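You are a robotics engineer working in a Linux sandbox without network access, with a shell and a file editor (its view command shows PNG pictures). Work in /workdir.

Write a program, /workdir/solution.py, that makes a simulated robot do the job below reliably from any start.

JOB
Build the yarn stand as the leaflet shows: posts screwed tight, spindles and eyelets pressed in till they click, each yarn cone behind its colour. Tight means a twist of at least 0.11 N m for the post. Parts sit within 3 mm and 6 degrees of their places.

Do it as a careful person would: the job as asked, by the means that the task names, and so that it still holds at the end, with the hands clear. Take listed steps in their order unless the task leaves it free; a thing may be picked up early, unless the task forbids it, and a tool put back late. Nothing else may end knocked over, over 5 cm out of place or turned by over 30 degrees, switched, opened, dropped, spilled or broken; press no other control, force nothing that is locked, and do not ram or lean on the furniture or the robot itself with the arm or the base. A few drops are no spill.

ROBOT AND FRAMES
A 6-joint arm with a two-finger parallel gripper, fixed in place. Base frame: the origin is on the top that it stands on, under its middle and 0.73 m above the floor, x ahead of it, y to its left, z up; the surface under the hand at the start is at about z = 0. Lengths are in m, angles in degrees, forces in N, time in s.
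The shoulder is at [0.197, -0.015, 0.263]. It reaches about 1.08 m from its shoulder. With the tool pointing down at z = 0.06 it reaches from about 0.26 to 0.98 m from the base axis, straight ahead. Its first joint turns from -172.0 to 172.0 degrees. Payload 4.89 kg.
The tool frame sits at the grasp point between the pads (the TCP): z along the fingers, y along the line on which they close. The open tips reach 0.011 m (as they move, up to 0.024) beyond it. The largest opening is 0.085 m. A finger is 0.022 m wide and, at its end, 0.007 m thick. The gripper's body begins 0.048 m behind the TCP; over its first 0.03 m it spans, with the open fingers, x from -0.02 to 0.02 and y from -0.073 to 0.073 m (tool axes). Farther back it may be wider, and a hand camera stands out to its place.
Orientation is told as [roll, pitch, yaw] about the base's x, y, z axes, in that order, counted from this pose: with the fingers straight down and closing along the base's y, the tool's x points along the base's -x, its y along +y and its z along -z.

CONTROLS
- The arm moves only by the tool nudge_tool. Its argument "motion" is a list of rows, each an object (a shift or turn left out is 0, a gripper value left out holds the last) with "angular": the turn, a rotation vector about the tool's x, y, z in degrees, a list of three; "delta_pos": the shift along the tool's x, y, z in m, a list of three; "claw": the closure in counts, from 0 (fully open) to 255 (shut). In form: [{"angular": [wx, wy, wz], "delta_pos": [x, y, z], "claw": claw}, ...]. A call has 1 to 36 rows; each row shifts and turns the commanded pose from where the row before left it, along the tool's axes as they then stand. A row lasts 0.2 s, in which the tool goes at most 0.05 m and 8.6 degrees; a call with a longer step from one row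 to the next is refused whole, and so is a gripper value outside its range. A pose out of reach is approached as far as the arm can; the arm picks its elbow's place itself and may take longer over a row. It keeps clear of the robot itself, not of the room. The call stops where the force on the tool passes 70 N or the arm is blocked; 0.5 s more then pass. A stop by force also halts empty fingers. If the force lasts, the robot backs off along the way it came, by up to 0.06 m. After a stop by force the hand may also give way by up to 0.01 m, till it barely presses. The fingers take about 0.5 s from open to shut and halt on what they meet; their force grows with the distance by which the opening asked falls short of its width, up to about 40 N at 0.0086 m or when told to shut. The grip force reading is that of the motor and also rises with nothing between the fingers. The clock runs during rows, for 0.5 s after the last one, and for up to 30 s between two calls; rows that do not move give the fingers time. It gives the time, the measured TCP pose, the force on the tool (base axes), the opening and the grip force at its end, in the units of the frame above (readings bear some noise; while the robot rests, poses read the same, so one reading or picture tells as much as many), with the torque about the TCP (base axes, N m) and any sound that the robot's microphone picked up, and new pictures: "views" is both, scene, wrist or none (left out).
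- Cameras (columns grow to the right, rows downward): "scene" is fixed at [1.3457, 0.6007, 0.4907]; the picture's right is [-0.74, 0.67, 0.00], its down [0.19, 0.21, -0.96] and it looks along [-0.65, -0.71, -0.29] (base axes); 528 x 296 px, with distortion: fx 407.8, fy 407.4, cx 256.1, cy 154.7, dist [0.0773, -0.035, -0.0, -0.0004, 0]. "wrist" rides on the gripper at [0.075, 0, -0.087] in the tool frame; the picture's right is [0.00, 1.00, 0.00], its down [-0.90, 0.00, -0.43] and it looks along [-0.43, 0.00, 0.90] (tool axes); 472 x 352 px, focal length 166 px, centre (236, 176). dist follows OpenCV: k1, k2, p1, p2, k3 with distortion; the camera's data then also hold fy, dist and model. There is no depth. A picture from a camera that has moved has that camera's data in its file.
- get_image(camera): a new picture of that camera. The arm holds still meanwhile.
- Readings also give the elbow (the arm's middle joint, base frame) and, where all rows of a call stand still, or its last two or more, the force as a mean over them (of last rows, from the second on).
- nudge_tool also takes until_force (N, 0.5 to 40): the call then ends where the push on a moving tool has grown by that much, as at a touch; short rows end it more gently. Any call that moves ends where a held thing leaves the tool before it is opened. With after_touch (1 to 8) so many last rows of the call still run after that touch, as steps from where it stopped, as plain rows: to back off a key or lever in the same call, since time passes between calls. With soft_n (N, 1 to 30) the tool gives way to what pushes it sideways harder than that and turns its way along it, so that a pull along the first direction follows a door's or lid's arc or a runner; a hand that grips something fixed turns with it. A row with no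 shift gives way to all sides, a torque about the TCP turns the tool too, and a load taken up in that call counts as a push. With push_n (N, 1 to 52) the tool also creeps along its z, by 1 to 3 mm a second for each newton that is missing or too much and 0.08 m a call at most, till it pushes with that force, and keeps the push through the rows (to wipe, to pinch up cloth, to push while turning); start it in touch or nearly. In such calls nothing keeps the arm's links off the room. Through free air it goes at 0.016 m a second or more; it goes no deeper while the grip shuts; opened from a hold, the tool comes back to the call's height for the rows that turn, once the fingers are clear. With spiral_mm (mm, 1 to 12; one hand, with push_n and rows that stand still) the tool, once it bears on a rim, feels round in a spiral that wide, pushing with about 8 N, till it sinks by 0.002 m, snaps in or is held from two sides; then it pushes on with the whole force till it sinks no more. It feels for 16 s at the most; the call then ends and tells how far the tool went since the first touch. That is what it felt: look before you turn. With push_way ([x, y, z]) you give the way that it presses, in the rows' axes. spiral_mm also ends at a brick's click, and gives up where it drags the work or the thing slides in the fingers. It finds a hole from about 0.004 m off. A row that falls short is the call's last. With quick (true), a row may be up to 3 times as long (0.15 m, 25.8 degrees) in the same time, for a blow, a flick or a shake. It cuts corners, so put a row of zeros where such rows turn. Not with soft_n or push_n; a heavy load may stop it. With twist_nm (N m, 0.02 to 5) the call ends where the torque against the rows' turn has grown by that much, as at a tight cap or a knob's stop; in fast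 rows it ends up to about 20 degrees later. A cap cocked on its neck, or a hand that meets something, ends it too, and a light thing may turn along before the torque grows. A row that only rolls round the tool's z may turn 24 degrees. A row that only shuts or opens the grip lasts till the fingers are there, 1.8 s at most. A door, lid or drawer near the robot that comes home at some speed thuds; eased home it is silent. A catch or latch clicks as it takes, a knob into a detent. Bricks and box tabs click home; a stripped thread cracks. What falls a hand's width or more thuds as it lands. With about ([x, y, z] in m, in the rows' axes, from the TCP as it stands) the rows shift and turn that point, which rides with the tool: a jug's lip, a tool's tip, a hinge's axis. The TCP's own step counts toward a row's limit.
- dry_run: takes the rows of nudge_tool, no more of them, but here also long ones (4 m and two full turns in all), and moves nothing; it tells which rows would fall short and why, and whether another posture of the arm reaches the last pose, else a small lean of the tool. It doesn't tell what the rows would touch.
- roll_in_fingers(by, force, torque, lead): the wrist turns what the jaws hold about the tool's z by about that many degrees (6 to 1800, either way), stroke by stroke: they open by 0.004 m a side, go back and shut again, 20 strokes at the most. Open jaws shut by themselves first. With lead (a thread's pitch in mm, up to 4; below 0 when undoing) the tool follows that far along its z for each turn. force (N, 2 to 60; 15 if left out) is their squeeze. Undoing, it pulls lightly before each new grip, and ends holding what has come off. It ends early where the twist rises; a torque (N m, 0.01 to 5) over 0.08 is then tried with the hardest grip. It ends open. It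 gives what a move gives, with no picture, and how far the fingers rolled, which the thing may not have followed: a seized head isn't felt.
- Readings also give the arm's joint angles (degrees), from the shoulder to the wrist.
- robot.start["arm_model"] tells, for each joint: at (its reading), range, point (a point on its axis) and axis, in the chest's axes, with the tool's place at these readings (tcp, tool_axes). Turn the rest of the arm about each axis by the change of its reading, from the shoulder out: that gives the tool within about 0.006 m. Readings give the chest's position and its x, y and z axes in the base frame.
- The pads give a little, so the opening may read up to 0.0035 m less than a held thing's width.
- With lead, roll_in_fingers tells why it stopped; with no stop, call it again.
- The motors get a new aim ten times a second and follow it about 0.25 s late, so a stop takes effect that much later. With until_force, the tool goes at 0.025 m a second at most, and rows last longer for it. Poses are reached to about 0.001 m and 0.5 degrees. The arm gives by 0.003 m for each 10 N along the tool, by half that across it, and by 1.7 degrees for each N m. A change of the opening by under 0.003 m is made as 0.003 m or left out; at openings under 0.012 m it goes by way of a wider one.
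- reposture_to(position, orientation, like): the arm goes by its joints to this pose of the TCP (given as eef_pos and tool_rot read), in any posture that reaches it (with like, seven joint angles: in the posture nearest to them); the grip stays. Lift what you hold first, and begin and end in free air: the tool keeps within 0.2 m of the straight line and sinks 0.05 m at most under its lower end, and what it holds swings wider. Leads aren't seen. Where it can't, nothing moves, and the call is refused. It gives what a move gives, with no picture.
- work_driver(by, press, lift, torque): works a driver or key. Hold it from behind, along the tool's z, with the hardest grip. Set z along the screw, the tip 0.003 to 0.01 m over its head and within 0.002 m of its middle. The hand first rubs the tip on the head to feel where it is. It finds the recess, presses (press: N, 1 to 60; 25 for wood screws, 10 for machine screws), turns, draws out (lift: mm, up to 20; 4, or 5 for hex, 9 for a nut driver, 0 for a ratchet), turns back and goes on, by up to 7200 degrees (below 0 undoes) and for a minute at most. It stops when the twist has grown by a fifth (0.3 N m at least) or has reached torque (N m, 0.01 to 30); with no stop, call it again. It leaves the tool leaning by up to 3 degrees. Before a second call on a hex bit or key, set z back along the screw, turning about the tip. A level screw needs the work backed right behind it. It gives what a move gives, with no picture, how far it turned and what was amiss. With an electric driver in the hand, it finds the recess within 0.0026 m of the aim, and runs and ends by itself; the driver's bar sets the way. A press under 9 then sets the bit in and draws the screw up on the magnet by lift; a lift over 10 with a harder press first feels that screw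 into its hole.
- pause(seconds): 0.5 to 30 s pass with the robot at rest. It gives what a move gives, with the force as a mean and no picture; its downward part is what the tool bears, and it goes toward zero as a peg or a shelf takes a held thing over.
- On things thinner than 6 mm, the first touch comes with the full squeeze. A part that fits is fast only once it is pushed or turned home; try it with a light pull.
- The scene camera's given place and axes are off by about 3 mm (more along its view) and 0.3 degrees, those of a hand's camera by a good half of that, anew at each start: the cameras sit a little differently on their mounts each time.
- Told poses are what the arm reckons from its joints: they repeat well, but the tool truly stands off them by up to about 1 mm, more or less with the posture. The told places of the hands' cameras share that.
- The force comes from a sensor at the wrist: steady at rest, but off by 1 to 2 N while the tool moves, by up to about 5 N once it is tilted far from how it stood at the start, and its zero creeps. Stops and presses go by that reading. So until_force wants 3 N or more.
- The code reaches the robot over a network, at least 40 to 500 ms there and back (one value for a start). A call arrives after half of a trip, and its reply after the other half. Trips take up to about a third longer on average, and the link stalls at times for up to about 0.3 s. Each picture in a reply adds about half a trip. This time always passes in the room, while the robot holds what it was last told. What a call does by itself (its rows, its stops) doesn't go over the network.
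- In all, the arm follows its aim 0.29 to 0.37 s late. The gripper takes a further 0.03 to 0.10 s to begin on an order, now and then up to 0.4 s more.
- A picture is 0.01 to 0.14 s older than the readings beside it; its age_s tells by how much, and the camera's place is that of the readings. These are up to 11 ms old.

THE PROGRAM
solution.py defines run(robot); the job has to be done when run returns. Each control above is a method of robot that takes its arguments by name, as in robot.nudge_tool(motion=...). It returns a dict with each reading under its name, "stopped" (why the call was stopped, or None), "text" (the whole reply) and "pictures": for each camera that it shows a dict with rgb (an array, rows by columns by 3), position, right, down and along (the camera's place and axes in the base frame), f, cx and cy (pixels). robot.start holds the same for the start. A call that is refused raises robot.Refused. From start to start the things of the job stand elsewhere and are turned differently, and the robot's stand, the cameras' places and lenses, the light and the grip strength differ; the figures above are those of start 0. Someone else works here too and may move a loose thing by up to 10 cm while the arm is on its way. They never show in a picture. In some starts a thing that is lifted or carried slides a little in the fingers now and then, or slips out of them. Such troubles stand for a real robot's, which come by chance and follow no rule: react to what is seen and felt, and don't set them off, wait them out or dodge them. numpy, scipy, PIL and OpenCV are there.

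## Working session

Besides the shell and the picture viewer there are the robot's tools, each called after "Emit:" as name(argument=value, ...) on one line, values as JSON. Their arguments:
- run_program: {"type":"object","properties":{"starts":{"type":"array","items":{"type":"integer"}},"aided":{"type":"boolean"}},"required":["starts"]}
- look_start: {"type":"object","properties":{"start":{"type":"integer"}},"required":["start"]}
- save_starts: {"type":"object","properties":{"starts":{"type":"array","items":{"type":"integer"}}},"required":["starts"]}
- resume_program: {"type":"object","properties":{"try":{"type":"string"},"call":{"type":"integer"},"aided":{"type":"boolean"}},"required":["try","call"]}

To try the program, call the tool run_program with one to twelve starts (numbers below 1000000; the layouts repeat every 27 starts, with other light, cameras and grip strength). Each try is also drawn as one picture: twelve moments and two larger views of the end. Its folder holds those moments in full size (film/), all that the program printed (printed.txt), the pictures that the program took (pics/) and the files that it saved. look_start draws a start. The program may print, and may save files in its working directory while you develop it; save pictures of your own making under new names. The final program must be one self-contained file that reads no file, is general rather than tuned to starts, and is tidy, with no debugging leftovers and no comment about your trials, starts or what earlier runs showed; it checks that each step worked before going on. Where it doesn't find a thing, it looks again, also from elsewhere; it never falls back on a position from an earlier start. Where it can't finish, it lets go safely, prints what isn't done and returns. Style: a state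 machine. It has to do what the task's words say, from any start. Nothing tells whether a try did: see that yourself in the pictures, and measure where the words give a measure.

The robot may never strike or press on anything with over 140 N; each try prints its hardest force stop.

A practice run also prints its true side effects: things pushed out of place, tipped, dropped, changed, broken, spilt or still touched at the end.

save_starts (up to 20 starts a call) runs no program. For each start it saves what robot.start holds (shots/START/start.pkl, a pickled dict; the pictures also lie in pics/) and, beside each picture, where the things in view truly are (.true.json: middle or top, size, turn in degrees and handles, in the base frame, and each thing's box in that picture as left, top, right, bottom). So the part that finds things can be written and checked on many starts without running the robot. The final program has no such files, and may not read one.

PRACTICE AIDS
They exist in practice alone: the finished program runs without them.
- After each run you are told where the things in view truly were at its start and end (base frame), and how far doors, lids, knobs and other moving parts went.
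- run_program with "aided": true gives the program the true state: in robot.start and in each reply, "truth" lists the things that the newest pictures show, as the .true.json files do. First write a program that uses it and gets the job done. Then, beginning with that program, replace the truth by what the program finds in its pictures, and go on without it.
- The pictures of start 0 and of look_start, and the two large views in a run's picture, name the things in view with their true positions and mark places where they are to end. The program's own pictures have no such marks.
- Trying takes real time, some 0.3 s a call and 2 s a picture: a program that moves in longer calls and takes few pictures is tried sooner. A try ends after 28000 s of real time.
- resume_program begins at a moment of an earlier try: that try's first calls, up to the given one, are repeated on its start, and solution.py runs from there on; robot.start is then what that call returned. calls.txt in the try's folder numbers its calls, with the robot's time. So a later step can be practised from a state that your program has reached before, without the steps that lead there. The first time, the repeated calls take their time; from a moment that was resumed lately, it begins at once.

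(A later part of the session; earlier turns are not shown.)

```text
truly, at the start (base frame, m): cone holder middle [0.374, -0.539, 0.019], turned 69.0 degrees; yarn cone middle [0.965, -0.342, 0.051], turned 180.0 degrees; cone holder middle [0.196, -0.162, 0.019], turned 98.0 degrees; yarn cone middle [0.88, -0.242, 0.051], turned 180.0 degrees; cone holder middle [0.366, -0.379, 0.027], turned 31.0 degrees; yarn cone middle [0.88, -0.342, 0.051], turned 180.0 degrees; cone holder middle [0.246, -0.359, 0.019], turned -84.0 degrees; yarn cone middle [0.965, -0.242, 0.051], turned 180.0 degrees; guide bar middle [0.635, -0.157, 0.015], turned 180.0 degrees; post middle [0.79, -0.387, 0.095], turned 180.0 degrees; post middle [0.72, -0.387, 0.095], turned 180.0 degrees; cone spindle middle [0.395, -0.172, 0.057], turned 180.0 degrees; cone spindle middle [0.395, -0.242, 0.057], turned 180.0 degrees; cone spindle middle [0.335, -0.172, 0.057], turned 180.0 degrees; cone spindle middle [0.335, -0.242, 0.057], turned 180.0 degrees; eyelet middle [0.985, -0.16, 0.02], turned 180.0 degrees
truly, at the end (base frame, m): cone holder middle [0.692, -0.019, 0.019], turned -105.0 degrees; yarn cone middle [0.965, -0.343, 0.051], turned 180.0 degrees; yarn cone middle [0.88, -0.243, 0.051], turned 180.0 degrees; cone holder middle [0.745, -0.279, 0.049], turned 87.0 degrees; yarn cone middle [0.88, -0.343, 0.051], turned 180.0 degrees; cone holder middle [0.246, -0.359, 0.019], turned -84.0 degrees; yarn cone middle [0.965, -0.243, 0.051], turned 180.0 degrees; guide bar middle [0.635, -0.158, 0.015], turned 180.0 degrees; post middle [0.471, -0.28, 0.105], turned 177.0 degrees; post middle [0.807, -0.279, 0.105], turned -162.0 degrees; cone spindle middle [0.534, -0.28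, 0.065], turned 139.0 degrees; cone spindle middle [0.744, -0.279, 0.065], turned -110.0 degrees; cone spindle middle [0.604, -0.28, 0.065], turned 179.0 degrees; cone spindle middle [0.674, -0.28, 0.065], turned -130.0 degrees; eyelet middle [0.985, -0.161, 0.02], turned 180.0 degrees; eyelet middle [0.945, -0.161, 0.02], turned 180.0 degrees
 203, in _run_module_as_main
  File "<frozen runpy>", line 88, in _run_code
  File "solution.py", line 2435, in run
    Job(robot).run()
    ~~~~~~~~~~~~~~^^
  File "solution.py", line 1903, in run
    state = getattr(self, state.name.lower())()
  File "solution.py", line 2122, in set_down
    if not bench.examine(thing):
           ~~~~~~~~~~~~~^^^^^^^
  File "solution.py", line 1762, in examine
    found += [fit_fallen([view] + [v for v in views if v is not view], shape, lead, screens, ground)
              ~~~~~~~~~~^^^^^^^^^^^^^^^^^^^^^^^^^^^^^^^^^^^^^^^^^^^^^^^^^^^^^^^^^^^^^^^^^^^^^^^^^^^^
  File "solution.py", line 905, in fit_fallen
    return fit_matt(views, shape, pose, others, ground)
  File "solution.py", line 835, in fit_matt
    best = max((fitted(middle + rise * ray / ray[2], R @ pose.R, (5, 3, 2))
           ~~~^^^^^^^^^^^^^^^^^^^^^^^^^^^^^^^^^^^^^^^^^^^^^^^^^^^^^^^^^^^^^
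                for rise in (0, 0.010, 0.020, -0.009) for R in turns), key=lambda f: f[1])[0]
                ^^^^^^^^^^^^^^^^^^^^^^^^^^^^^^^^^^^^^^^^^^^^^^^^^^^^^^^^^^^^^^^^^^^^^^^^^^
  File "solution.py", line 835, in <genexpr>
    best = max((fitted(middle + rise * ray / ray[2], R @ pose.R, (5, 3, 2))
                ~~~~~~^^^^^^^^^^^^^^^^^^^^^^^^^^^^^^^^^^^^^^^^^^^^^^^^^^^^^
  File "solution.py", line 830, in fitted
    found = fit(views, shape, Pose(centre - R @ shape.middle, R), (0.005, 0.005, 0.005, 10, 10, 0),
            ~~~^^^^^^^^^^^^^^^^^^^^^^^^^^^^^^^^^^^^^^^^^^^^^^^^^^^^^^^^^^^^^^^^^^^^^^^^^^^^^^^^^^^^
                others, reaches, shape.height / 2)[0]
                ^^^^^^^^^^^^^^^^^^^^^^^^^^^^^^^^^^
  File "solution.py", line 563, in fit
    matches = [EdgeMatch(v, shape, hinge.stepped(x) @ back, others, reach) for v in views]
               ~~~~~~~~~^^^^^^^^^^^^^^^^^^^^^^^^^^^^^^^^^^^^^^^^^^^^^^^^^^
  File "solution.py", line 493, in __init__
    self.points, tangents = shape.edges(pose.local(eye))
                            ~~~~~~~~~~~^^^^^^^^^^^^^^^^^
  File "solution.py", line 175, in edges
    pieces.append(line(r0 * out + h0 * Z, r1 * out + h1 * Z, spacing))
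                  ~~~~^^^^^^^^^^^^^^^^^^^^^^^^^^^^^^^^^^^^^^^^^^^^^^^
  File "solution.py", line 117, in line
    count = max(2, int(round(np.linalg.norm(b - a) / spacing)))
                       ~~~~~^^^^^^^^^^^^^^^^^^^^^^^^^^^^^^^^^
ValueError: cannot convert float NaN to integer

start 22: the program crashed; ended at 4490 s after 2006 calls; force stops 1, the hardest at 70 N; side effects: ys bar was dropped, not set down; ys cone4 was dropped, not set down; ys cone1 was dropped, not set down; ys cone3 was dropped, not set down; ys cone2 was dropped, not set down; picture: runs/018_start22/film.png
truly, at the start (base frame, m): cone holder middle [0.518, -0.399, 0.027], turned -89.0 degrees; yarn cone middle [0.965, -0.342, 0.051], turned -180.0 degrees; cone holder middle [0.408, -0.034, 0.019], turned 89.0 degrees; yarn cone middle [0.88, -0.242, 0.051], turned -180.0 degrees; cone holder middle [0.18, -0.344, 0.019], turned 92.0 degrees; yarn cone middle [0.88, -0.342, 0.051], turned -180.0 degrees; cone holder middle [0.346, -0.523, 0.019], turned -81.0 degrees; yarn cone middle [0.965, -0.242, 0.051], turned -180.0 degrees; guide bar middle [0.635, -0.157, 0.015], turned -180.0 degrees; post middle [0.79, -0.387, 0.095], turned -180.0 degrees; post middle [0.72, -0.387, 0.095], turned -180.0 degrees; cone spindle middle [0.395, -0.172, 0.057], turned -180.0 degrees; cone spindle middle [0.395, -0.242, 0.057], turned -180.0 degrees; cone spindle middle [0.335, -0.172, 0.057], turned -180.0 degrees; cone spindle middle [0.335, -0.242, 0.057], turned -180.0 degrees; eyelet middle [0.985, -0.16, 0.02], turned -180.0 degrees
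truly, at the end (base frame, m): cone holder middle [0.747, -0.285, 0.049], turned -37.0 degrees; yarn cone middle [0.747, -0.286, 0.081], turned -121.0 degrees; cone holder middle [0.537, -0.282, 0.049], turned -44.0 degrees; yarn cone middle [0.676, -0.284, 0.081], turned -167.0 degrees; cone holder middle [0.607, -0.283, 0.049], turned 123.0 degrees; yarn cone middle [0.606, -0.282, 0.081], turned 163.0 degrees; cone holder middle [0.677, -0.284, 0.049], turned -26.0 degrees; yarn cone middle [1.127, -0.236, 0.022], turned 18.0 degrees; guide bar middle [0.643, -0.283, 0.177], turned 179.0 degrees; post middle [0.474, -0.281, 0.105], turned 176.0 degrees; post middle [0.81, -0.285, 0.105], turned -164.0 degrees; cone spindle middle [0.537, -0.282, 0.065], turned 139.0 degrees; eyelet middle [0.608, -0.283, 0.185], turned 65.0 degrees; eyelet middle [0.678, -0.283, 0.185], turned -112.0 degrees; eyelet middle [0.775, -0.263, 0.04], turned 150.0 degrees; stand base middle [0.642, -0.271, 0.019], turned 179.0 degrees
e.name.lower())()
  File "solution.py", line 1943, in find
    for thing in self.bench.prospects(step.shape, step.colour, self.thing, lost):
                 ~~~~~~~~~~~~~~~~~~~~^^^^^^^^^^^^^^^^^^^^^^^^^^^^^^^^^^^^^^^^^^^
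  File "solution.py", line 1820, in prospects
    first = self.take_stock(shape, colour, [self.look_from(v.tool) for v in self.album], self.album)
  File "solution.py", line 1794, in take_stock
    if self.examine(stray, *new):
       ~~~~~~~~~~~~^^^^^^^^^^^^^
  File "solution.py", line 1762, in examine
    found += [fit_fallen([view] + [v for v in views if v is not view], shape, lead, screens, ground)
              ~~~~~~~~~~^^^^^^^^^^^^^^^^^^^^^^^^^^^^^^^^^^^^^^^^^^^^^^^^^^^^^^^^^^^^^^^^^^^^^^^^^^^^
  File "solution.py", line 905, in fit_fallen
    return fit_matt(views, shape, pose, others, ground)
  File "solution.py", line 835, in fit_matt
    best = max((fitted(middle + rise * ray / ray[2], R @ pose.R, (5, 3, 2))
           ~~~^^^^^^^^^^^^^^^^^^^^^^^^^^^^^^^^^^^^^^^^^^^^^^^^^^^^^^^^^^^^^
                for rise in (0, 0.010, 0.020, -0.009) for R in turns), key=lambda f: f[1])[0]
                ^^^^^^^^^^^^^^^^^^^^^^^^^^^^^^^^^^^^^^^^^^^^^^^^^^^^^^^^^^^^^^^^^^^^^^^^^^
  File "solution.py", line 835, in <genexpr>
    best = max((fitted(middle + rise * ray / ray[2], R @ pose.R, (5, 3, 2))
                ~~~~~~^^^^^^^^^^^^^^^^^^^^^^^^^^^^^^^^^^^^^^^^^^^^^^^^^^^^^
  File "solution.py", line 830, in fitted
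    found = fit(views, shape, Pose(centre - R @ shape.middle, R), (0.005, 0.005, 0.005, 10, 10, 0),
            ~~~^^^^^^^^^^^^^^^^^^^^^^^^^^^^^^^^^^^^^^^^^^^^^^^^^^^^^^^^^^^^^^^^^^^^^^^^^^^^^^^^^^^^
                others, reaches, shape.height / 2)[0]
                ^^^^^^^^^^^^^^^^^^^^^^^^^^^^^^^^^^
  File "solution.py", line 567, in fit
    return pose, agreement([EdgeMatch(v, shape, pose, others, 1.5) for v in views])
                            ~~~~~~~~~^^^^^^^^^^^^^^^^^^^^^^^^^^^^^
  File "solution.py", line 493, in __init__
    self.points, tangents = shape.edges(pose.local(eye))
                            ~~~~~~~~~~~^^^^^^^^^^^^^^^^^
  File "solution.py", line 175, in edges
    pieces.append(line(r0 * out + h0 * Z, r1 * out + h1 * Z, spacing))
                  ~~~~^^^^^^^^^^^^^^^^^^^^^^^^^^^^^^^^^^^^^^^^^^^^^^^
  File "solution.py", line 117, in line
    count = max(2, int(round(np.linalg.norm(b - a) / spacing)))
                       ~~~~~^^^^^^^^^^^^^^^^^^^^^^^^^^^^^^^^^
ValueError: cannot convert float NaN to integer

start 24: the program crashed; ended at 918 s after 473 calls; force stops 0; side effects: none; picture: runs/018_start24/film.png
truly, at the start (base frame, m): cone holder middle [0.497, -0.44, 0.027], turned -144.0 degrees; yarn cone middle [0.965, -0.392, 0.051], turned -180.0 degrees; cone holder middle [0.282, -0.413, 0.027], turned 9.0 degrees; yarn cone middle [0.88, -0.292, 0.051], turned -180.0 degrees; cone holder middle [0.36, -0.59, 0.019], turned -174.0 degrees; yarn cone middle [0.88, -0.392, 0.051], turned -180.0 degrees; cone holder middle [0.228, -0.55, 0.019], turned 26.0 degrees; yarn cone middle [0.965, -0.292, 0.051], turned -180.0 degrees; guide bar middle [0.635, -0.207, 0.015], turned -180.0 degrees; post middle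 [0.79, -0.437, 0.095], turned -180.0 degrees; post middle [0.72, -0.437, 0.095], turned -180.0 degrees; cone spindle middle [0.395, -0.222, 0.057], turned -180.0 degrees; cone spindle middle [0.395, -0.292, 0.057], turned -180.0 degrees; cone spindle middle [0.335, -0.222, 0.057], turned -180.0 degrees; cone spindle middle [0.335, -0.292, 0.057], turned -180.0 degrees; eyelet middle [0.985, -0.21, 0.02], turned -180.0 degrees
truly, at the end (base frame, m): cone holder middle [0.746, -0.329, 0.049], turned -115.0 degrees; yarn cone middle [0.965, -0.392, 0.051], turned 180.0 degrees; cone holder middle [0.536, -0.329, 0.049], turned 74.0 degrees; yarn cone middle [0.88, -0.292, 0.051], turned 180.0 degrees; cone holder middle [0.676, -0.329, 0.049], turned -130.0 degrees; yarn cone middle [0.88, -0.392, 0.051], turned 180.0 degrees; cone holder middle [0.606, -0.329, 0.049], turned 62.0 degrees; yarn cone middle [0.965, -0.292, 0.051], turned 180.0 degrees; guide bar middle [0.635, -0.207, 0.015], turned 180.0 degrees; post middle [0.473, -0.329, 0.105], turned 178.0 degrees; post middle [0.809, -0.329, 0.105], turned -162.0 degrees; cone spindle middle [0.536, -0.329, 0.065], turned -156.0 degrees; cone spindle middle [0.746, -0.329, 0.065], turned -170.0 degrees; cone spindle middle [0.606, -0.329, 0.065], turned 175.0 degrees; cone spindle middle [0.676, -0.329, 0.065], turned -134.0 degrees; eyelet middle [0.985, -0.21, 0.02], turned 180.0 degrees
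solution.py:512: RuntimeWarning: invalid value encountered in sqrt
  peaks = np.where((middle >= left) & (middle > right), np.sqrt(middle), 0)
Traceback (most recent call last):
  File "solution.py", line 2435, in run
    Job(robot).run()
    ~~~~~~~~~~~~~~^^
  File "solution.py", line 1903, in run
    state = getattr(self, state.name.lower())()
  File "solution.py", line 1950, in find
    if self.close_in(thing):
       ~~~~~~~~~~~~~^^^^^^^
  File "solution.py", line 2016, in close_in
    if not bench.refit(thing, view):
           ~~~~~~~~~~~^^^^^^^^^^^^^
  File "solution.py", line 1728, in refit
    pose, quality = fit_resting([view], thing.shape, thing.pose, self.screens(thing))
                    ~~~~~~~~~~~^^^^^^^^^^^^^^^^^^^^^^^^^^^^^^^^^^^^^^^^^^^^^^^^^^^^^^
  File "solution.py", line 709, in fit_resting
    return fit(views, shape, pose, (0.003, 0.003, 0.0003, 0, 0, 0), others, (4, 3, 2, 1.5))
  File "solution.py", line 563, in fit
    matches = [EdgeMatch(v, shape, hinge.stepped(x) @ back, others, reach) for v in views]
               ~~~~~~~~~^^^^^^^^^^^^^^^^^^^^^^^^^^^^^^^^^^^^^^^^^^^^^^^^^^
  File "solution.py", line 493, in __init__
    self.points, tangents = shape.edges(pose.local(eye))
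                            ~~~~~~~~~~~^^^^^^^^^^^^^^^^^
  File "solution.py", line 175, in edges
    pieces.append(line(r0 * out + h0 * Z, r1 * out + h1 * Z, spacing))
                  ~~~~^^^^^^^^^^^^^^^^^^^^^^^^^^^^^^^^^^^^^^^^^^^^^^^
  File "solution.py", line 117, in line
    count = max(2, int(round(np.linalg.norm(b - a) / spacing)))
                       ~~~~~^^^^^^^^^^^^^^^^^^^^^^^^^^^^^^^^^
ValueError: cannot convert float NaN to integer

start 26: the program crashed; ended at 804 s after 374 calls; force stops 0; side effects: none; picture: runs/018_start26/film.png
truly, at the start (base frame, m): cone holder middle [0.538, -0.379, 0.027], turned 80.0 degrees; yarn cone middle [0.98, -0.325, 0.051], turned -101.0 degrees; cone holder middle [0.192, -0.348, 0.019], turned -82.0 degrees; yarn cone middle [0.88, -0.242, 0.051], turned -180.0 degrees; cone holder middle [0.499, -0.026, 0.019], turned 174.0 degrees; yarn cone middle [0.88, -0.342, 0.051], turned -180.0 degrees; cone holder middle [0.181, -0.195, 0.019], turned -19.0 degrees; yarn cone middle [0.965, -0.242, 0.051], turned -180.0 degrees; guide bar middle [0.635, -0.157, 0.015], turned -180.0 degrees; post middle [0.79, -0.387, 0.095], turned -180.0 degrees; post middle [0.72, -0.387, 0.095], turned -180.0 degrees; cone spindle middle [0.395, -0.172, 0.057], turned -180.0 degrees; cone spindle middle [0.395, -0.242, 0.057], turned -180.0 degrees; cone spindle middle [0.335, -0.172, 0.057], turned -180.0 degrees; cone spindle middle [0.335, -0.242, 0.057], turned -180.0 degrees; eyelet middle [0.985, -0.16, 0.02], turned -180.0 degrees
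truly, at the end (base frame, m): cone holder middle [0.746, -0.28, 0.049], turned 164.0 degrees; yarn cone middle [0.98, -0.325, 0.051], turned -101.0 degrees; cone holder middle [0.5, -0.02, 0.019], turned -14.0 degrees; yarn cone middle [0.88, -0.242, 0.051], turned -180.0 degrees; cone holder middle [0.537, -0.281, 0.049], turned 63.0 degrees; yarn cone middle [0.88, -0.342, 0.051], turned -180.0 degrees; cone holder middle [0.181, -0.195, 0.019], turned -19.0 degrees; yarn cone middle [0.965, -0.242, 0.051], turned -180.0 degrees; guide bar middle [0.635, -0.157, 0.015], turned -180.0 degrees; post middle [0.473, -0.282, 0.105], turned -179.0 degrees; post middle [0.809, -0.28, 0.105], turned -161.0 degrees; cone spindle middle [0.536, -0.281, 0.065], turned 140.0 degrees; cone spindle middle [0.746, -0.28, 0.065], turned -101.0 degrees; cone spindle middle [0.606, -0.281, 0.065], turned 180.0 degrees; cone spindle middle [0.676, -0.281, 0.065], turned -129.0 degrees; eyelet middle [0.985, -0.16, 0.02], turned -180.0 degrees
 203, in _run_module_as_main
  File "<frozen runpy>", line 88, in _run_code
  File "solution.py", line 2435, in run
    Job(robot).run()
    ~~~~~~~~~~~~~~^^
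  File "solution.py", line 1903, in run
    state = getattr(self, state.name.lower())()
  File "solution.py", line 2122, in set_down
    if not bench.examine(thing):
           ~~~~~~~~~~~~~^^^^^^^
  File "solution.py", line 1762, in examine
    found += [fit_fallen([view] + [v for v in views if v is not view], shape, lead, screens, ground)
              ~~~~~~~~~~^^^^^^^^^^^^^^^^^^^^^^^^^^^^^^^^^^^^^^^^^^^^^^^^^^^^^^^^^^^^^^^^^^^^^^^^^^^^
  File "solution.py", line 905, in fit_fallen
    return fit_matt(views, shape, pose, others, ground)
  File "solution.py", line 835, in fit_matt
    best = max((fitted(middle + rise * ray / ray[2], R @ pose.R, (5, 3, 2))
           ~~~^^^^^^^^^^^^^^^^^^^^^^^^^^^^^^^^^^^^^^^^^^^^^^^^^^^^^^^^^^^^^
                for rise in (0, 0.010, 0.020, -0.009) for R in turns), key=lambda f: f[1])[0]
                ^^^^^^^^^^^^^^^^^^^^^^^^^^^^^^^^^^^^^^^^^^^^^^^^^^^^^^^^^^^^^^^^^^^^^^^^^^
  File "solution.py", line 835, in <genexpr>
    best = max((fitted(middle + rise * ray / ray[2], R @ pose.R, (5, 3, 2))
                ~~~~~~^^^^^^^^^^^^^^^^^^^^^^^^^^^^^^^^^^^^^^^^^^^^^^^^^^^^^
  File "solution.py", line 830, in fitted
    found = fit(views, shape, Pose(centre - R @ shape.middle, R), (0.005, 0.005, 0.005, 10, 10, 0),
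            ~~~^^^^^^^^^^^^^^^^^^^^^^^^^^^^^^^^^^^^^^^^^^^^^^^^^^^^^^^^^^^^^^^^^^^^^^^^^^^^^^^^^^^^
                others, reaches, shape.height / 2)[0]
                ^^^^^^^^^^^^^^^^^^^^^^^^^^^^^^^^^^
  File "solution.py", line 563, in fit
    matches = [EdgeMatch(v, shape, hinge.stepped(x) @ back, others, reach) for v in views]
               ~~~~~~~~~^^^^^^^^^^^^^^^^^^^^^^^^^^^^^^^^^^^^^^^^^^^^^^^^^^
  File "solution.py", line 493, in __init__
    self.points, tangents = shape.edges(pose.local(eye))
                            ~~~~~~~~~~~^^^^^^^^^^^^^^^^^
  File "solution.py", line 175, in edges
    pieces.append(line(r0 * out + h0 * Z, r1 * out + h1 * Z, spacing))
                  ~~~~^^^^^^^^^^^^^^^^^^^^^^^^^^^^^^^^^^^^^^^^^^^^^^^
  File "solution.py", line 117, in line
    count = max(2, int(round(np.linalg.norm(b - a) / spacing)))
                       ~~~~~^^^^^^^^^^^^^^^^^^^^^^^^^^^^^^^^^
ValueError: cannot convert float NaN to integer

start 7: the program crashed; ended at 961 s after 481 calls; force stops 0; side effects: none; picture: runs/018_start7/film.png
truly, at the start (base frame, m): cone holder middle [0.449, -0.078, 0.019], turned 11.0 degrees; yarn cone middle [0.915, -0.342, 0.051], turned 180.0 degrees; cone holder middle [0.236, -0.261, 0.027], turned 120.0 degrees; yarn cone middle [0.83, -0.242, 0.051], turned 180.0 degrees; cone holder middle [0.285, -0.443, 0.024], turned 154.0 degrees; yarn cone middle [0.83, -0.342, 0.051], turned 180.0 degrees; cone holder middle [0.154, -0.292, 0.019], turned -177.0 degrees; yarn cone middle [0.915, -0.242, 0.051], turned 180.0 degrees; guide bar middle [0.585, -0.157, 0.015], turned 180.0 degrees; post middle [0.74, -0.387, 0.095], turned 180.0 degrees; post middle [0.67, -0.387, 0.095], turned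 180.0 degrees; cone spindle middle [0.345, -0.172, 0.057], turned 180.0 degrees; cone spindle middle [0.345, -0.242, 0.057], turned 180.0 degrees; cone spindle middle [0.285, -0.172, 0.057], turned 180.0 degrees; cone spindle middle [0.285, -0.242, 0.057], turned 180.0 degrees; eyelet middle [0.935, -0.16, 0.02], turned -180.0 degrees
truly, at the end (base frame, m): cone holder middle [0.695, -0.28, 0.049], turned 89.0 degrees; yarn cone middle [0.915, -0.342, 0.051], turned -180.0 degrees; cone holder middle [0.235, -0.261, 0.027], turned 120.0 degrees; yarn cone middle [0.83, -0.242, 0.051], turned -180.0 degrees; cone holder middle [0.597, -0.019, 0.019], turned -145.0 degrees; yarn cone middle [0.83, -0.342, 0.051], turned -180.0 degrees; cone holder middle [0.154, -0.292, 0.019], turned -177.0 degrees; yarn cone middle [0.915, -0.242, 0.051], turned -180.0 degrees; guide bar middle [0.585, -0.157, 0.015], turned -180.0 degrees; post middle [0.422, -0.28, 0.105], turned 177.0 degrees; post middle [0.758, -0.279, 0.105], turned -162.0 degrees; cone spindle middle [0.485, -0.28, 0.065], turned 152.0 degrees; cone spindle middle [0.695, -0.279, 0.065], turned -116.0 degrees; cone spindle middle [0.555, -0.279, 0.065], turned -128.0 degrees; cone spindle middle [0.625, -0.279, 0.065], turned -152.0 degrees; eyelet middle [0.935, -0.16, 0.02], turned -180.0 degrees
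 203, in _run_module_as_main
  File "<frozen runpy>", line 88, in _run_code
  File "solution.py", line 2435, in run
    Job(robot).run()
    ~~~~~~~~~~~~~~^^
  File "solution.py", line 1903, in run
    state = getattr(self, state.name.lower())()
  File "solution.py", line 2122, in set_down
    if not bench.examine(thing):
           ~~~~~~~~~~~~~^^^^^^^
  File "solution.py", line 1762, in examine
    found += [fit_fallen([view] + [v for v in views if v is not view], shape, lead, screens, ground)
              ~~~~~~~~~~^^^^^^^^^^^^^^^^^^^^^^^^^^^^^^^^^^^^^^^^^^^^^^^^^^^^^^^^^^^^^^^^^^^^^^^^^^^^
  File "solution.py", line 905, in fit_fallen
    return fit_matt(views, shape, pose, others, ground)
  File "solution.py", line 835, in fit_matt
    best = max((fitted(middle + rise * ray / ray[2], R @ pose.R, (5, 3, 2))
           ~~~^^^^^^^^^^^^^^^^^^^^^^^^^^^^^^^^^^^^^^^^^^^^^^^^^^^^^^^^^^^^^
                for rise in (0, 0.010, 0.020, -0.009) for R in turns), key=lambda f: f[1])[0]
                ^^^^^^^^^^^^^^^^^^^^^^^^^^^^^^^^^^^^^^^^^^^^^^^^^^^^^^^^^^^^^^^^^^^^^^^^^^
  File "solution.py", line 835, in <genexpr>
    best = max((fitted(middle + rise * ray / ray[2], R @ pose.R, (5, 3, 2))
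                ~~~~~~^^^^^^^^^^^^^^^^^^^^^^^^^^^^^^^^^^^^^^^^^^^^^^^^^^^^^
  File "solution.py", line 830, in fitted
    found = fit(views, shape, Pose(centre - R @ shape.middle, R), (0.005, 0.005, 0.005, 10, 10, 0),
            ~~~^^^^^^^^^^^^^^^^^^^^^^^^^^^^^^^^^^^^^^^^^^^^^^^^^^^^^^^^^^^^^^^^^^^^^^^^^^^^^^^^^^^^
                others, reaches, shape.height / 2)[0]
                ^^^^^^^^^^^^^^^^^^^^^^^^^^^^^^^^^^
  File "solution.py", line 563, in fit
    matches = [EdgeMatch(v, shape, hinge.stepped(x) @ back, others, reach) for v in views]
               ~~~~~~~~~^^^^^^^^^^^^^^^^^^^^^^^^^^^^^^^^^^^^^^^^^^^^^^^^^^
  File "solution.py", line 493, in __init__
    self.points, tangents = shape.edges(pose.local(eye))
                            ~~~~~~~~~~~^^^^^^^^^^^^^^^^^
  File "solution.py", line 175, in edges
    pieces.append(line(r0 * out + h0 * Z, r1 * out + h1 * Z, spacing))
                  ~~~~^^^^^^^^^^^^^^^^^^^^^^^^^^^^^^^^^^^^^^^^^^^^^^^
  File "solution.py", line 117, in line
    count = max(2, int(round(np.linalg.norm(b - a) / spacing)))
                       ~~~~~^^^^^^^^^^^^^^^^^^^^^^^^^^^^^^^^^
ValueError: cannot convert float NaN to integer

start 11: the program crashed; ended at 3755 s after 1466 calls; force stops 2, the hardest at 70 N; side effects: ys bar was dropped, not set down; ys cone1 was dropped, not set down; ys cone4 was dropped, not set down; picture: runs/018_start11/film.png
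truly, at the start (base frame, m): cone holder middle [0.236, -0.484, 0.019], turned 69.0 degrees; yarn cone middle [0.965, -0.342, 0.051], turned -180.0 degrees; cone holder middle [0.221, -0.39, 0.019], turned 153.0 degrees; yarn cone middle [0.88, -0.242, 0.051], turned -180.0 degrees; cone holder middle [0.52, -0.396, 0.027], turned 120.0 degrees; yarn cone middle [0.88, -0.342, 0.051], turned -180.0 degrees; cone holder middle [0.344, -0.309, 0.027], turned -82.0 degrees; yarn cone middle [0.965, -0.242, 0.051], turned -180.0 degrees; guide bar middle [0.443, -0.106, 0.014], turned -173.0 degrees; post middle [0.79, -0.387, 0.095], turned -180.0 degrees; post middle [0.72, -0.387, 0.095], turned -180.0 degrees; cone spindle middle [0.395, -0.172, 0.057], turned -180.0 degrees; cone spindle middle [0.395, -0.242, 0.057], turned -180.0 degrees; cone spindle middle [0.335, -0.172, 0.057], turned -180.0 degrees; cone spindle middle [0.335, -0.242, 0.057], turned -180.0 degrees; eyelet middle [0.985, -0.16, 0.02], turned -180.0 degrees
truly, at the end (base frame, m): 
e.name.lower())()
  File "solution.py", line 1943, in find
    for thing in self.bench.prospects(step.shape, step.colour, self.thing, lost):
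                 ~~~~~~~~~~~~~~~~~~~~^^^^^^^^^^^^^^^^^^^^^^^^^^^^^^^^^^^^^^^^^^^
  File "solution.py", line 1820, in prospects
    first = self.take_stock(shape, colour, [self.look_from(v.tool) for v in self.album], self.album)
  File "solution.py", line 1794, in take_stock
    if self.examine(stray, *new):
       ~~~~~~~~~~~~^^^^^^^^^^^^^
  File "solution.py", line 1762, in examine
    found += [fit_fallen([view] + [v for v in views if v is not view], shape, lead, screens, ground)
              ~~~~~~~~~~^^^^^^^^^^^^^^^^^^^^^^^^^^^^^^^^^^^^^^^^^^^^^^^^^^^^^^^^^^^^^^^^^^^^^^^^^^^^
  File "solution.py", line 905, in fit_fallen
    return fit_matt(views, shape, pose, others, ground)
  File "solution.py", line 835, in fit_matt
    best = max((fitted(middle + rise * ray / ray[2], R @ pose.R, (5, 3, 2))
           ~~~^^^^^^^^^^^^^^^^^^^^^^^^^^^^^^^^^^^^^^^^^^^^^^^^^^^^^^^^^^^^^
                for rise in (0, 0.010, 0.020, -0.009) for R in turns), key=lambda f: f[1])[0]
                ^^^^^^^^^^^^^^^^^^^^^^^^^^^^^^^^^^^^^^^^^^^^^^^^^^^^^^^^^^^^^^^^^^^^^^^^^^
  File "solution.py", line 835, in <genexpr>
    best = max((fitted(middle + rise * ray / ray[2], R @ pose.R, (5, 3, 2))
                ~~~~~~^^^^^^^^^^^^^^^^^^^^^^^^^^^^^^^^^^^^^^^^^^^^^^^^^^^^^
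  File "solution.py", line 830, in fitted
    found = fit(views, shape, Pose(centre - R @ shape.middle, R), (0.005, 0.005, 0.005, 10, 10, 0),
            ~~~^^^^^^^^^^^^^^^^^^^^^^^^^^^^^^^^^^^^^^^^^^^^^^^^^^^^^^^^^^^^^^^^^^^^^^^^^^^^^^^^^^^^
                others, reaches, shape.height / 2)[0]
                ^^^^^^^^^^^^^^^^^^^^^^^^^^^^^^^^^^
  File "solution.py", line 567, in fit
    return pose, agreement([EdgeMatch(v, shape, pose, others, 1.5) for v in views])
                            ~~~~~~~~~^^^^^^^^^^^^^^^^^^^^^^^^^^^^^
  File "solution.py", line 493, in __init__
    self.points, tangents = shape.edges(pose.local(eye))
                            ~~~~~~~~~~~^^^^^^^^^^^^^^^^^
  File "solution.py", line 175, in edges
    pieces.append(line(r0 * out + h0 * Z, r1 * out + h1 * Z, spacing))
                  ~~~~^^^^^^^^^^^^^^^^^^^^^^^^^^^^^^^^^^^^^^^^^^^^^^^
  File "solution.py", line 117, in line
    count = max(2, int(round(np.linalg.norm(b - a) / spacing)))
                       ~~~~~^^^^^^^^^^^^^^^^^^^^^^^^^^^^^^^^^
ValueError: cannot convert float NaN to integer

start 18: the program crashed; ended at 618 s after 309 calls; force stops 0; side effects: none; picture: runs/018_start18/film.png
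truly, at the start (base frame, m): cone holder middle [0.481, -0.411, 0.027], turned -167.0 degrees; yarn cone middle [0.965, -0.392, 0.051], turned -180.0 degrees; cone holder middle [0.478, -0.082, 0.019], turned -5.0 degrees; yarn cone middle [0.88, -0.292, 0.051], turned -180.0 degrees; cone holder middle [0.383, -0.35, 0.027], turned -128.0 degrees; yarn cone middle [0.88, -0.392, 0.051], turned -180.0 degrees; cone holder middle [0.277, -0.304, 0.027], turned 157.0 degrees; yarn cone middle [0.965, -0.292, 0.051], turned -180.0 degrees; guide bar middle [0.635, -0.207, 0.015], turned -180.0 degrees; post middle [0.79, -0.437, 0.095], turned -180.0 degrees; post middle [0.72, -0.437, 0.095], turned -180.0 degrees; cone spindle middle [0.395, -0.222, 0.057], turned -180.0 degrees; cone spindle middle [0.395, -0.292, 0.057], turned -180.0 degrees; cone spindle middle [0.335, -0.222, 0.057], turned -180.0 degrees; cone spindle middle [0.335, -0.292, 0.057], turned -180.0 degrees; eyelet middle [0.985, -0.21, 0.02], turned -180.0 degrees
truly, at the end (base frame, m): cone holder middle [0.471, -0.41, 0.027], turned -170.0 degrees; yarn cone middle [0.94, -0.386, 0.051], turned 172.0 degrees; cone holder middle [0.478, -0.082, 0.019], turned -5.0 degrees; yarn cone middle [0.856, -0.286, 0.051], turned 176.0 degrees; yarn cone middle [0.867, -0.387, 0.051], turned 179.0 degrees; cone holder middle [0.178, -0.309, 0.019], turned -154.0 degrees; yarn cone middle [0.932, -0.285, 0.051], turned -173.0 degrees; guide bar middle [0.629, -0.205, 0.015], turned 180.0 degrees; post middle [0.46, -0.329, 0.105], turned 174.0 degrees; post middle [0.796, -0.327, 0.105], turned -159.0 degrees; cone spindle middle [0.523, -0.328, 0.065], turned -131.0 degrees; cone spindle middle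 [0.733, -0.327, 0.065], turned -82.0 degrees; cone spindle middle [0.329, -0.219, 0.057], turned 166.0 degrees; cone spindle middle [0.323, -0.295, 0.058], turned 10.0 degrees; eyelet middle [0.978, -0.206, 0.02], turned -157.0 degrees; eyelet middle [0.938, -0.207, 0.02], turned -158.0 degrees
()
  File "solution.py", line 1943, in find
    for thing in self.bench.prospects(step.shape, step.colour, self.thing, lost):
                 ~~~~~~~~~~~~~~~~~~~~^^^^^^^^^^^^^^^^^^^^^^^^^^^^^^^^^^^^^^^^^^^
  File "solution.py", line 1820, in prospects
    first = self.take_stock(shape, colour, [self.look_from(v.tool) for v in self.album], self.album)
  File "solution.py", line 1794, in take_stock
    if self.examine(stray, *new):
       ~~~~~~~~~~~~^^^^^^^^^^^^^
  File "solution.py", line 1762, in examine
    found += [fit_fallen([view] + [v for v in views if v is not view], shape, lead, screens, ground)
              ~~~~~~~~~~^^^^^^^^^^^^^^^^^^^^^^^^^^^^^^^^^^^^^^^^^^^^^^^^^^^^^^^^^^^^^^^^^^^^^^^^^^^^
  File "solution.py", line 905, in fit_fallen
    return fit_matt(views, shape, pose, others, ground)
  File "solution.py", line 835, in fit_matt
    best = max((fitted(middle + rise * ray / ray[2], R @ pose.R, (5, 3, 2))
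           ~~~^^^^^^^^^^^^^^^^^^^^^^^^^^^^^^^^^^^^^^^^^^^^^^^^^^^^^^^^^^^^^
                for rise in (0, 0.010, 0.020, -0.009) for R in turns), key=lambda f: f[1])[0]
                ^^^^^^^^^^^^^^^^^^^^^^^^^^^^^^^^^^^^^^^^^^^^^^^^^^^^^^^^^^^^^^^^^^^^^^^^^^
  File "solution.py", line 835, in <genexpr>
    best = max((fitted(middle + rise * ray / ray[2], R @ pose.R, (5, 3, 2))
                ~~~~~~^^^^^^^^^^^^^^^^^^^^^^^^^^^^^^^^^^^^^^^^^^^^^^^^^^^^^
  File "solution.py", line 830, in fitted
    found = fit(views, shape, Pose(centre - R @ shape.middle, R), (0.005, 0.005, 0.005, 10, 10, 0),
            ~~~^^^^^^^^^^^^^^^^^^^^^^^^^^^^^^^^^^^^^^^^^^^^^^^^^^^^^^^^^^^^^^^^^^^^^^^^^^^^^^^^^^^^
                others, reaches, shape.height / 2)[0]
                ^^^^^^^^^^^^^^^^^^^^^^^^^^^^^^^^^^
  File "solution.py", line 563, in fit
    matches = [EdgeMatch(v, shape, hinge.stepped(x) @ back, others, reach) for v in views]
               ~~~~~~~~~^^^^^^^^^^^^^^^^^^^^^^^^^^^^^^^^^^^^^^^^^^^^^^^^^^
  File "solution.py", line 493, in __init__
    self.points, tangents = shape.edges(pose.local(eye))
                            ~~~~~~~~~~~^^^^^^^^^^^^^^^^^
  File "solution.py", line 175, in edges
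    pieces.append(line(r0 * out + h0 * Z, r1 * out + h1 * Z, spacing))
                  ~~~~^^^^^^^^^^^^^^^^^^^^^^^^^^^^^^^^^^^^^^^^^^^^^^^
  File "solution.py", line 117, in line
    count = max(2, int(round(np.linalg.norm(b - a) / spacing)))
                       ~~~~~^^^^^^^^^^^^^^^^^^^^^^^^^^^^^^^^^
ValueError: cannot convert float NaN to integer
```

```bash
cd /workdir; ls; ls dev dev/src runs | head -120; wc -l dev/src/*.py
```

```text
dev
pics
runs
shots
solution.py
start0
dev:
base.py
build.py
cal0.npy
cal0.py
cals.pkl
dropdata.py
e1.py
e10.py
e2.py
e3.py
e4.py
e5.py
e6.py
e7.py
e8.py
e9.py
exdata.py
geo.py
kitframe.py
lib.py
m0.png
m1.png
m2.png
mont.py
pole.py
room.py
room2.py
show.py
spgt.pkl
src
src_015
src_016
src_017
sub.py
t_bar.py
t_base.py
t_cal.py
t_close.py
t_col.py
t_cov.py
t_dropview.py
t_err.py
t_eye.py
t_find.py
t_first.py
t_fplan.py
t_mask.py
t_mat.py
t_plan.py
t_shape.py
t_shove.py
t_sp.py
t_sp2.py
t_sp3.py
t_ver.py
t_ver2.py
t_wide.py
truths.txt
v.png
v2.png
view.py

dev/src:
a_geometry.py
b_shapes.py
c_vision.py
d_search.py
d_strays.py
e_arm.py
f_plan.py
g_bench.py
h_job.py
z_debug.py

runs:
002_start1
004_start0
005_start0
006_start0
007_start0
008_start0
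009_start0
010_start0
011_start0
012_start0
013_start1
013_start17
013_start18
013_start20
013_start4
013_start5
013_start6
013_start9
014_start1
014_start17
014_start6
014_start9
015_start0
015_start11
015_start12
015_start13
015_start17
015_start20
015_start25
015_start3
015_start4
015_start5
015_start7
015_start9
016_start0
016_start10
016_start14
016_start17
016_start2
016_start20
016_start21
016_start23
016_start25
016_start4
   131 dev/src/a_geometry.py
   188 dev/src/b_shapes.py
   265 dev/src/c_vision.py
   186 dev/src/d_search.py
   177 dev/src/d_strays.py
   171 dev/src/e_arm.py
   387 dev/src/f_plan.py
   319 dev/src/g_bench.py
   611 dev/src/h_job.py
    52 dev/src/z_debug.py
  2487 total
```

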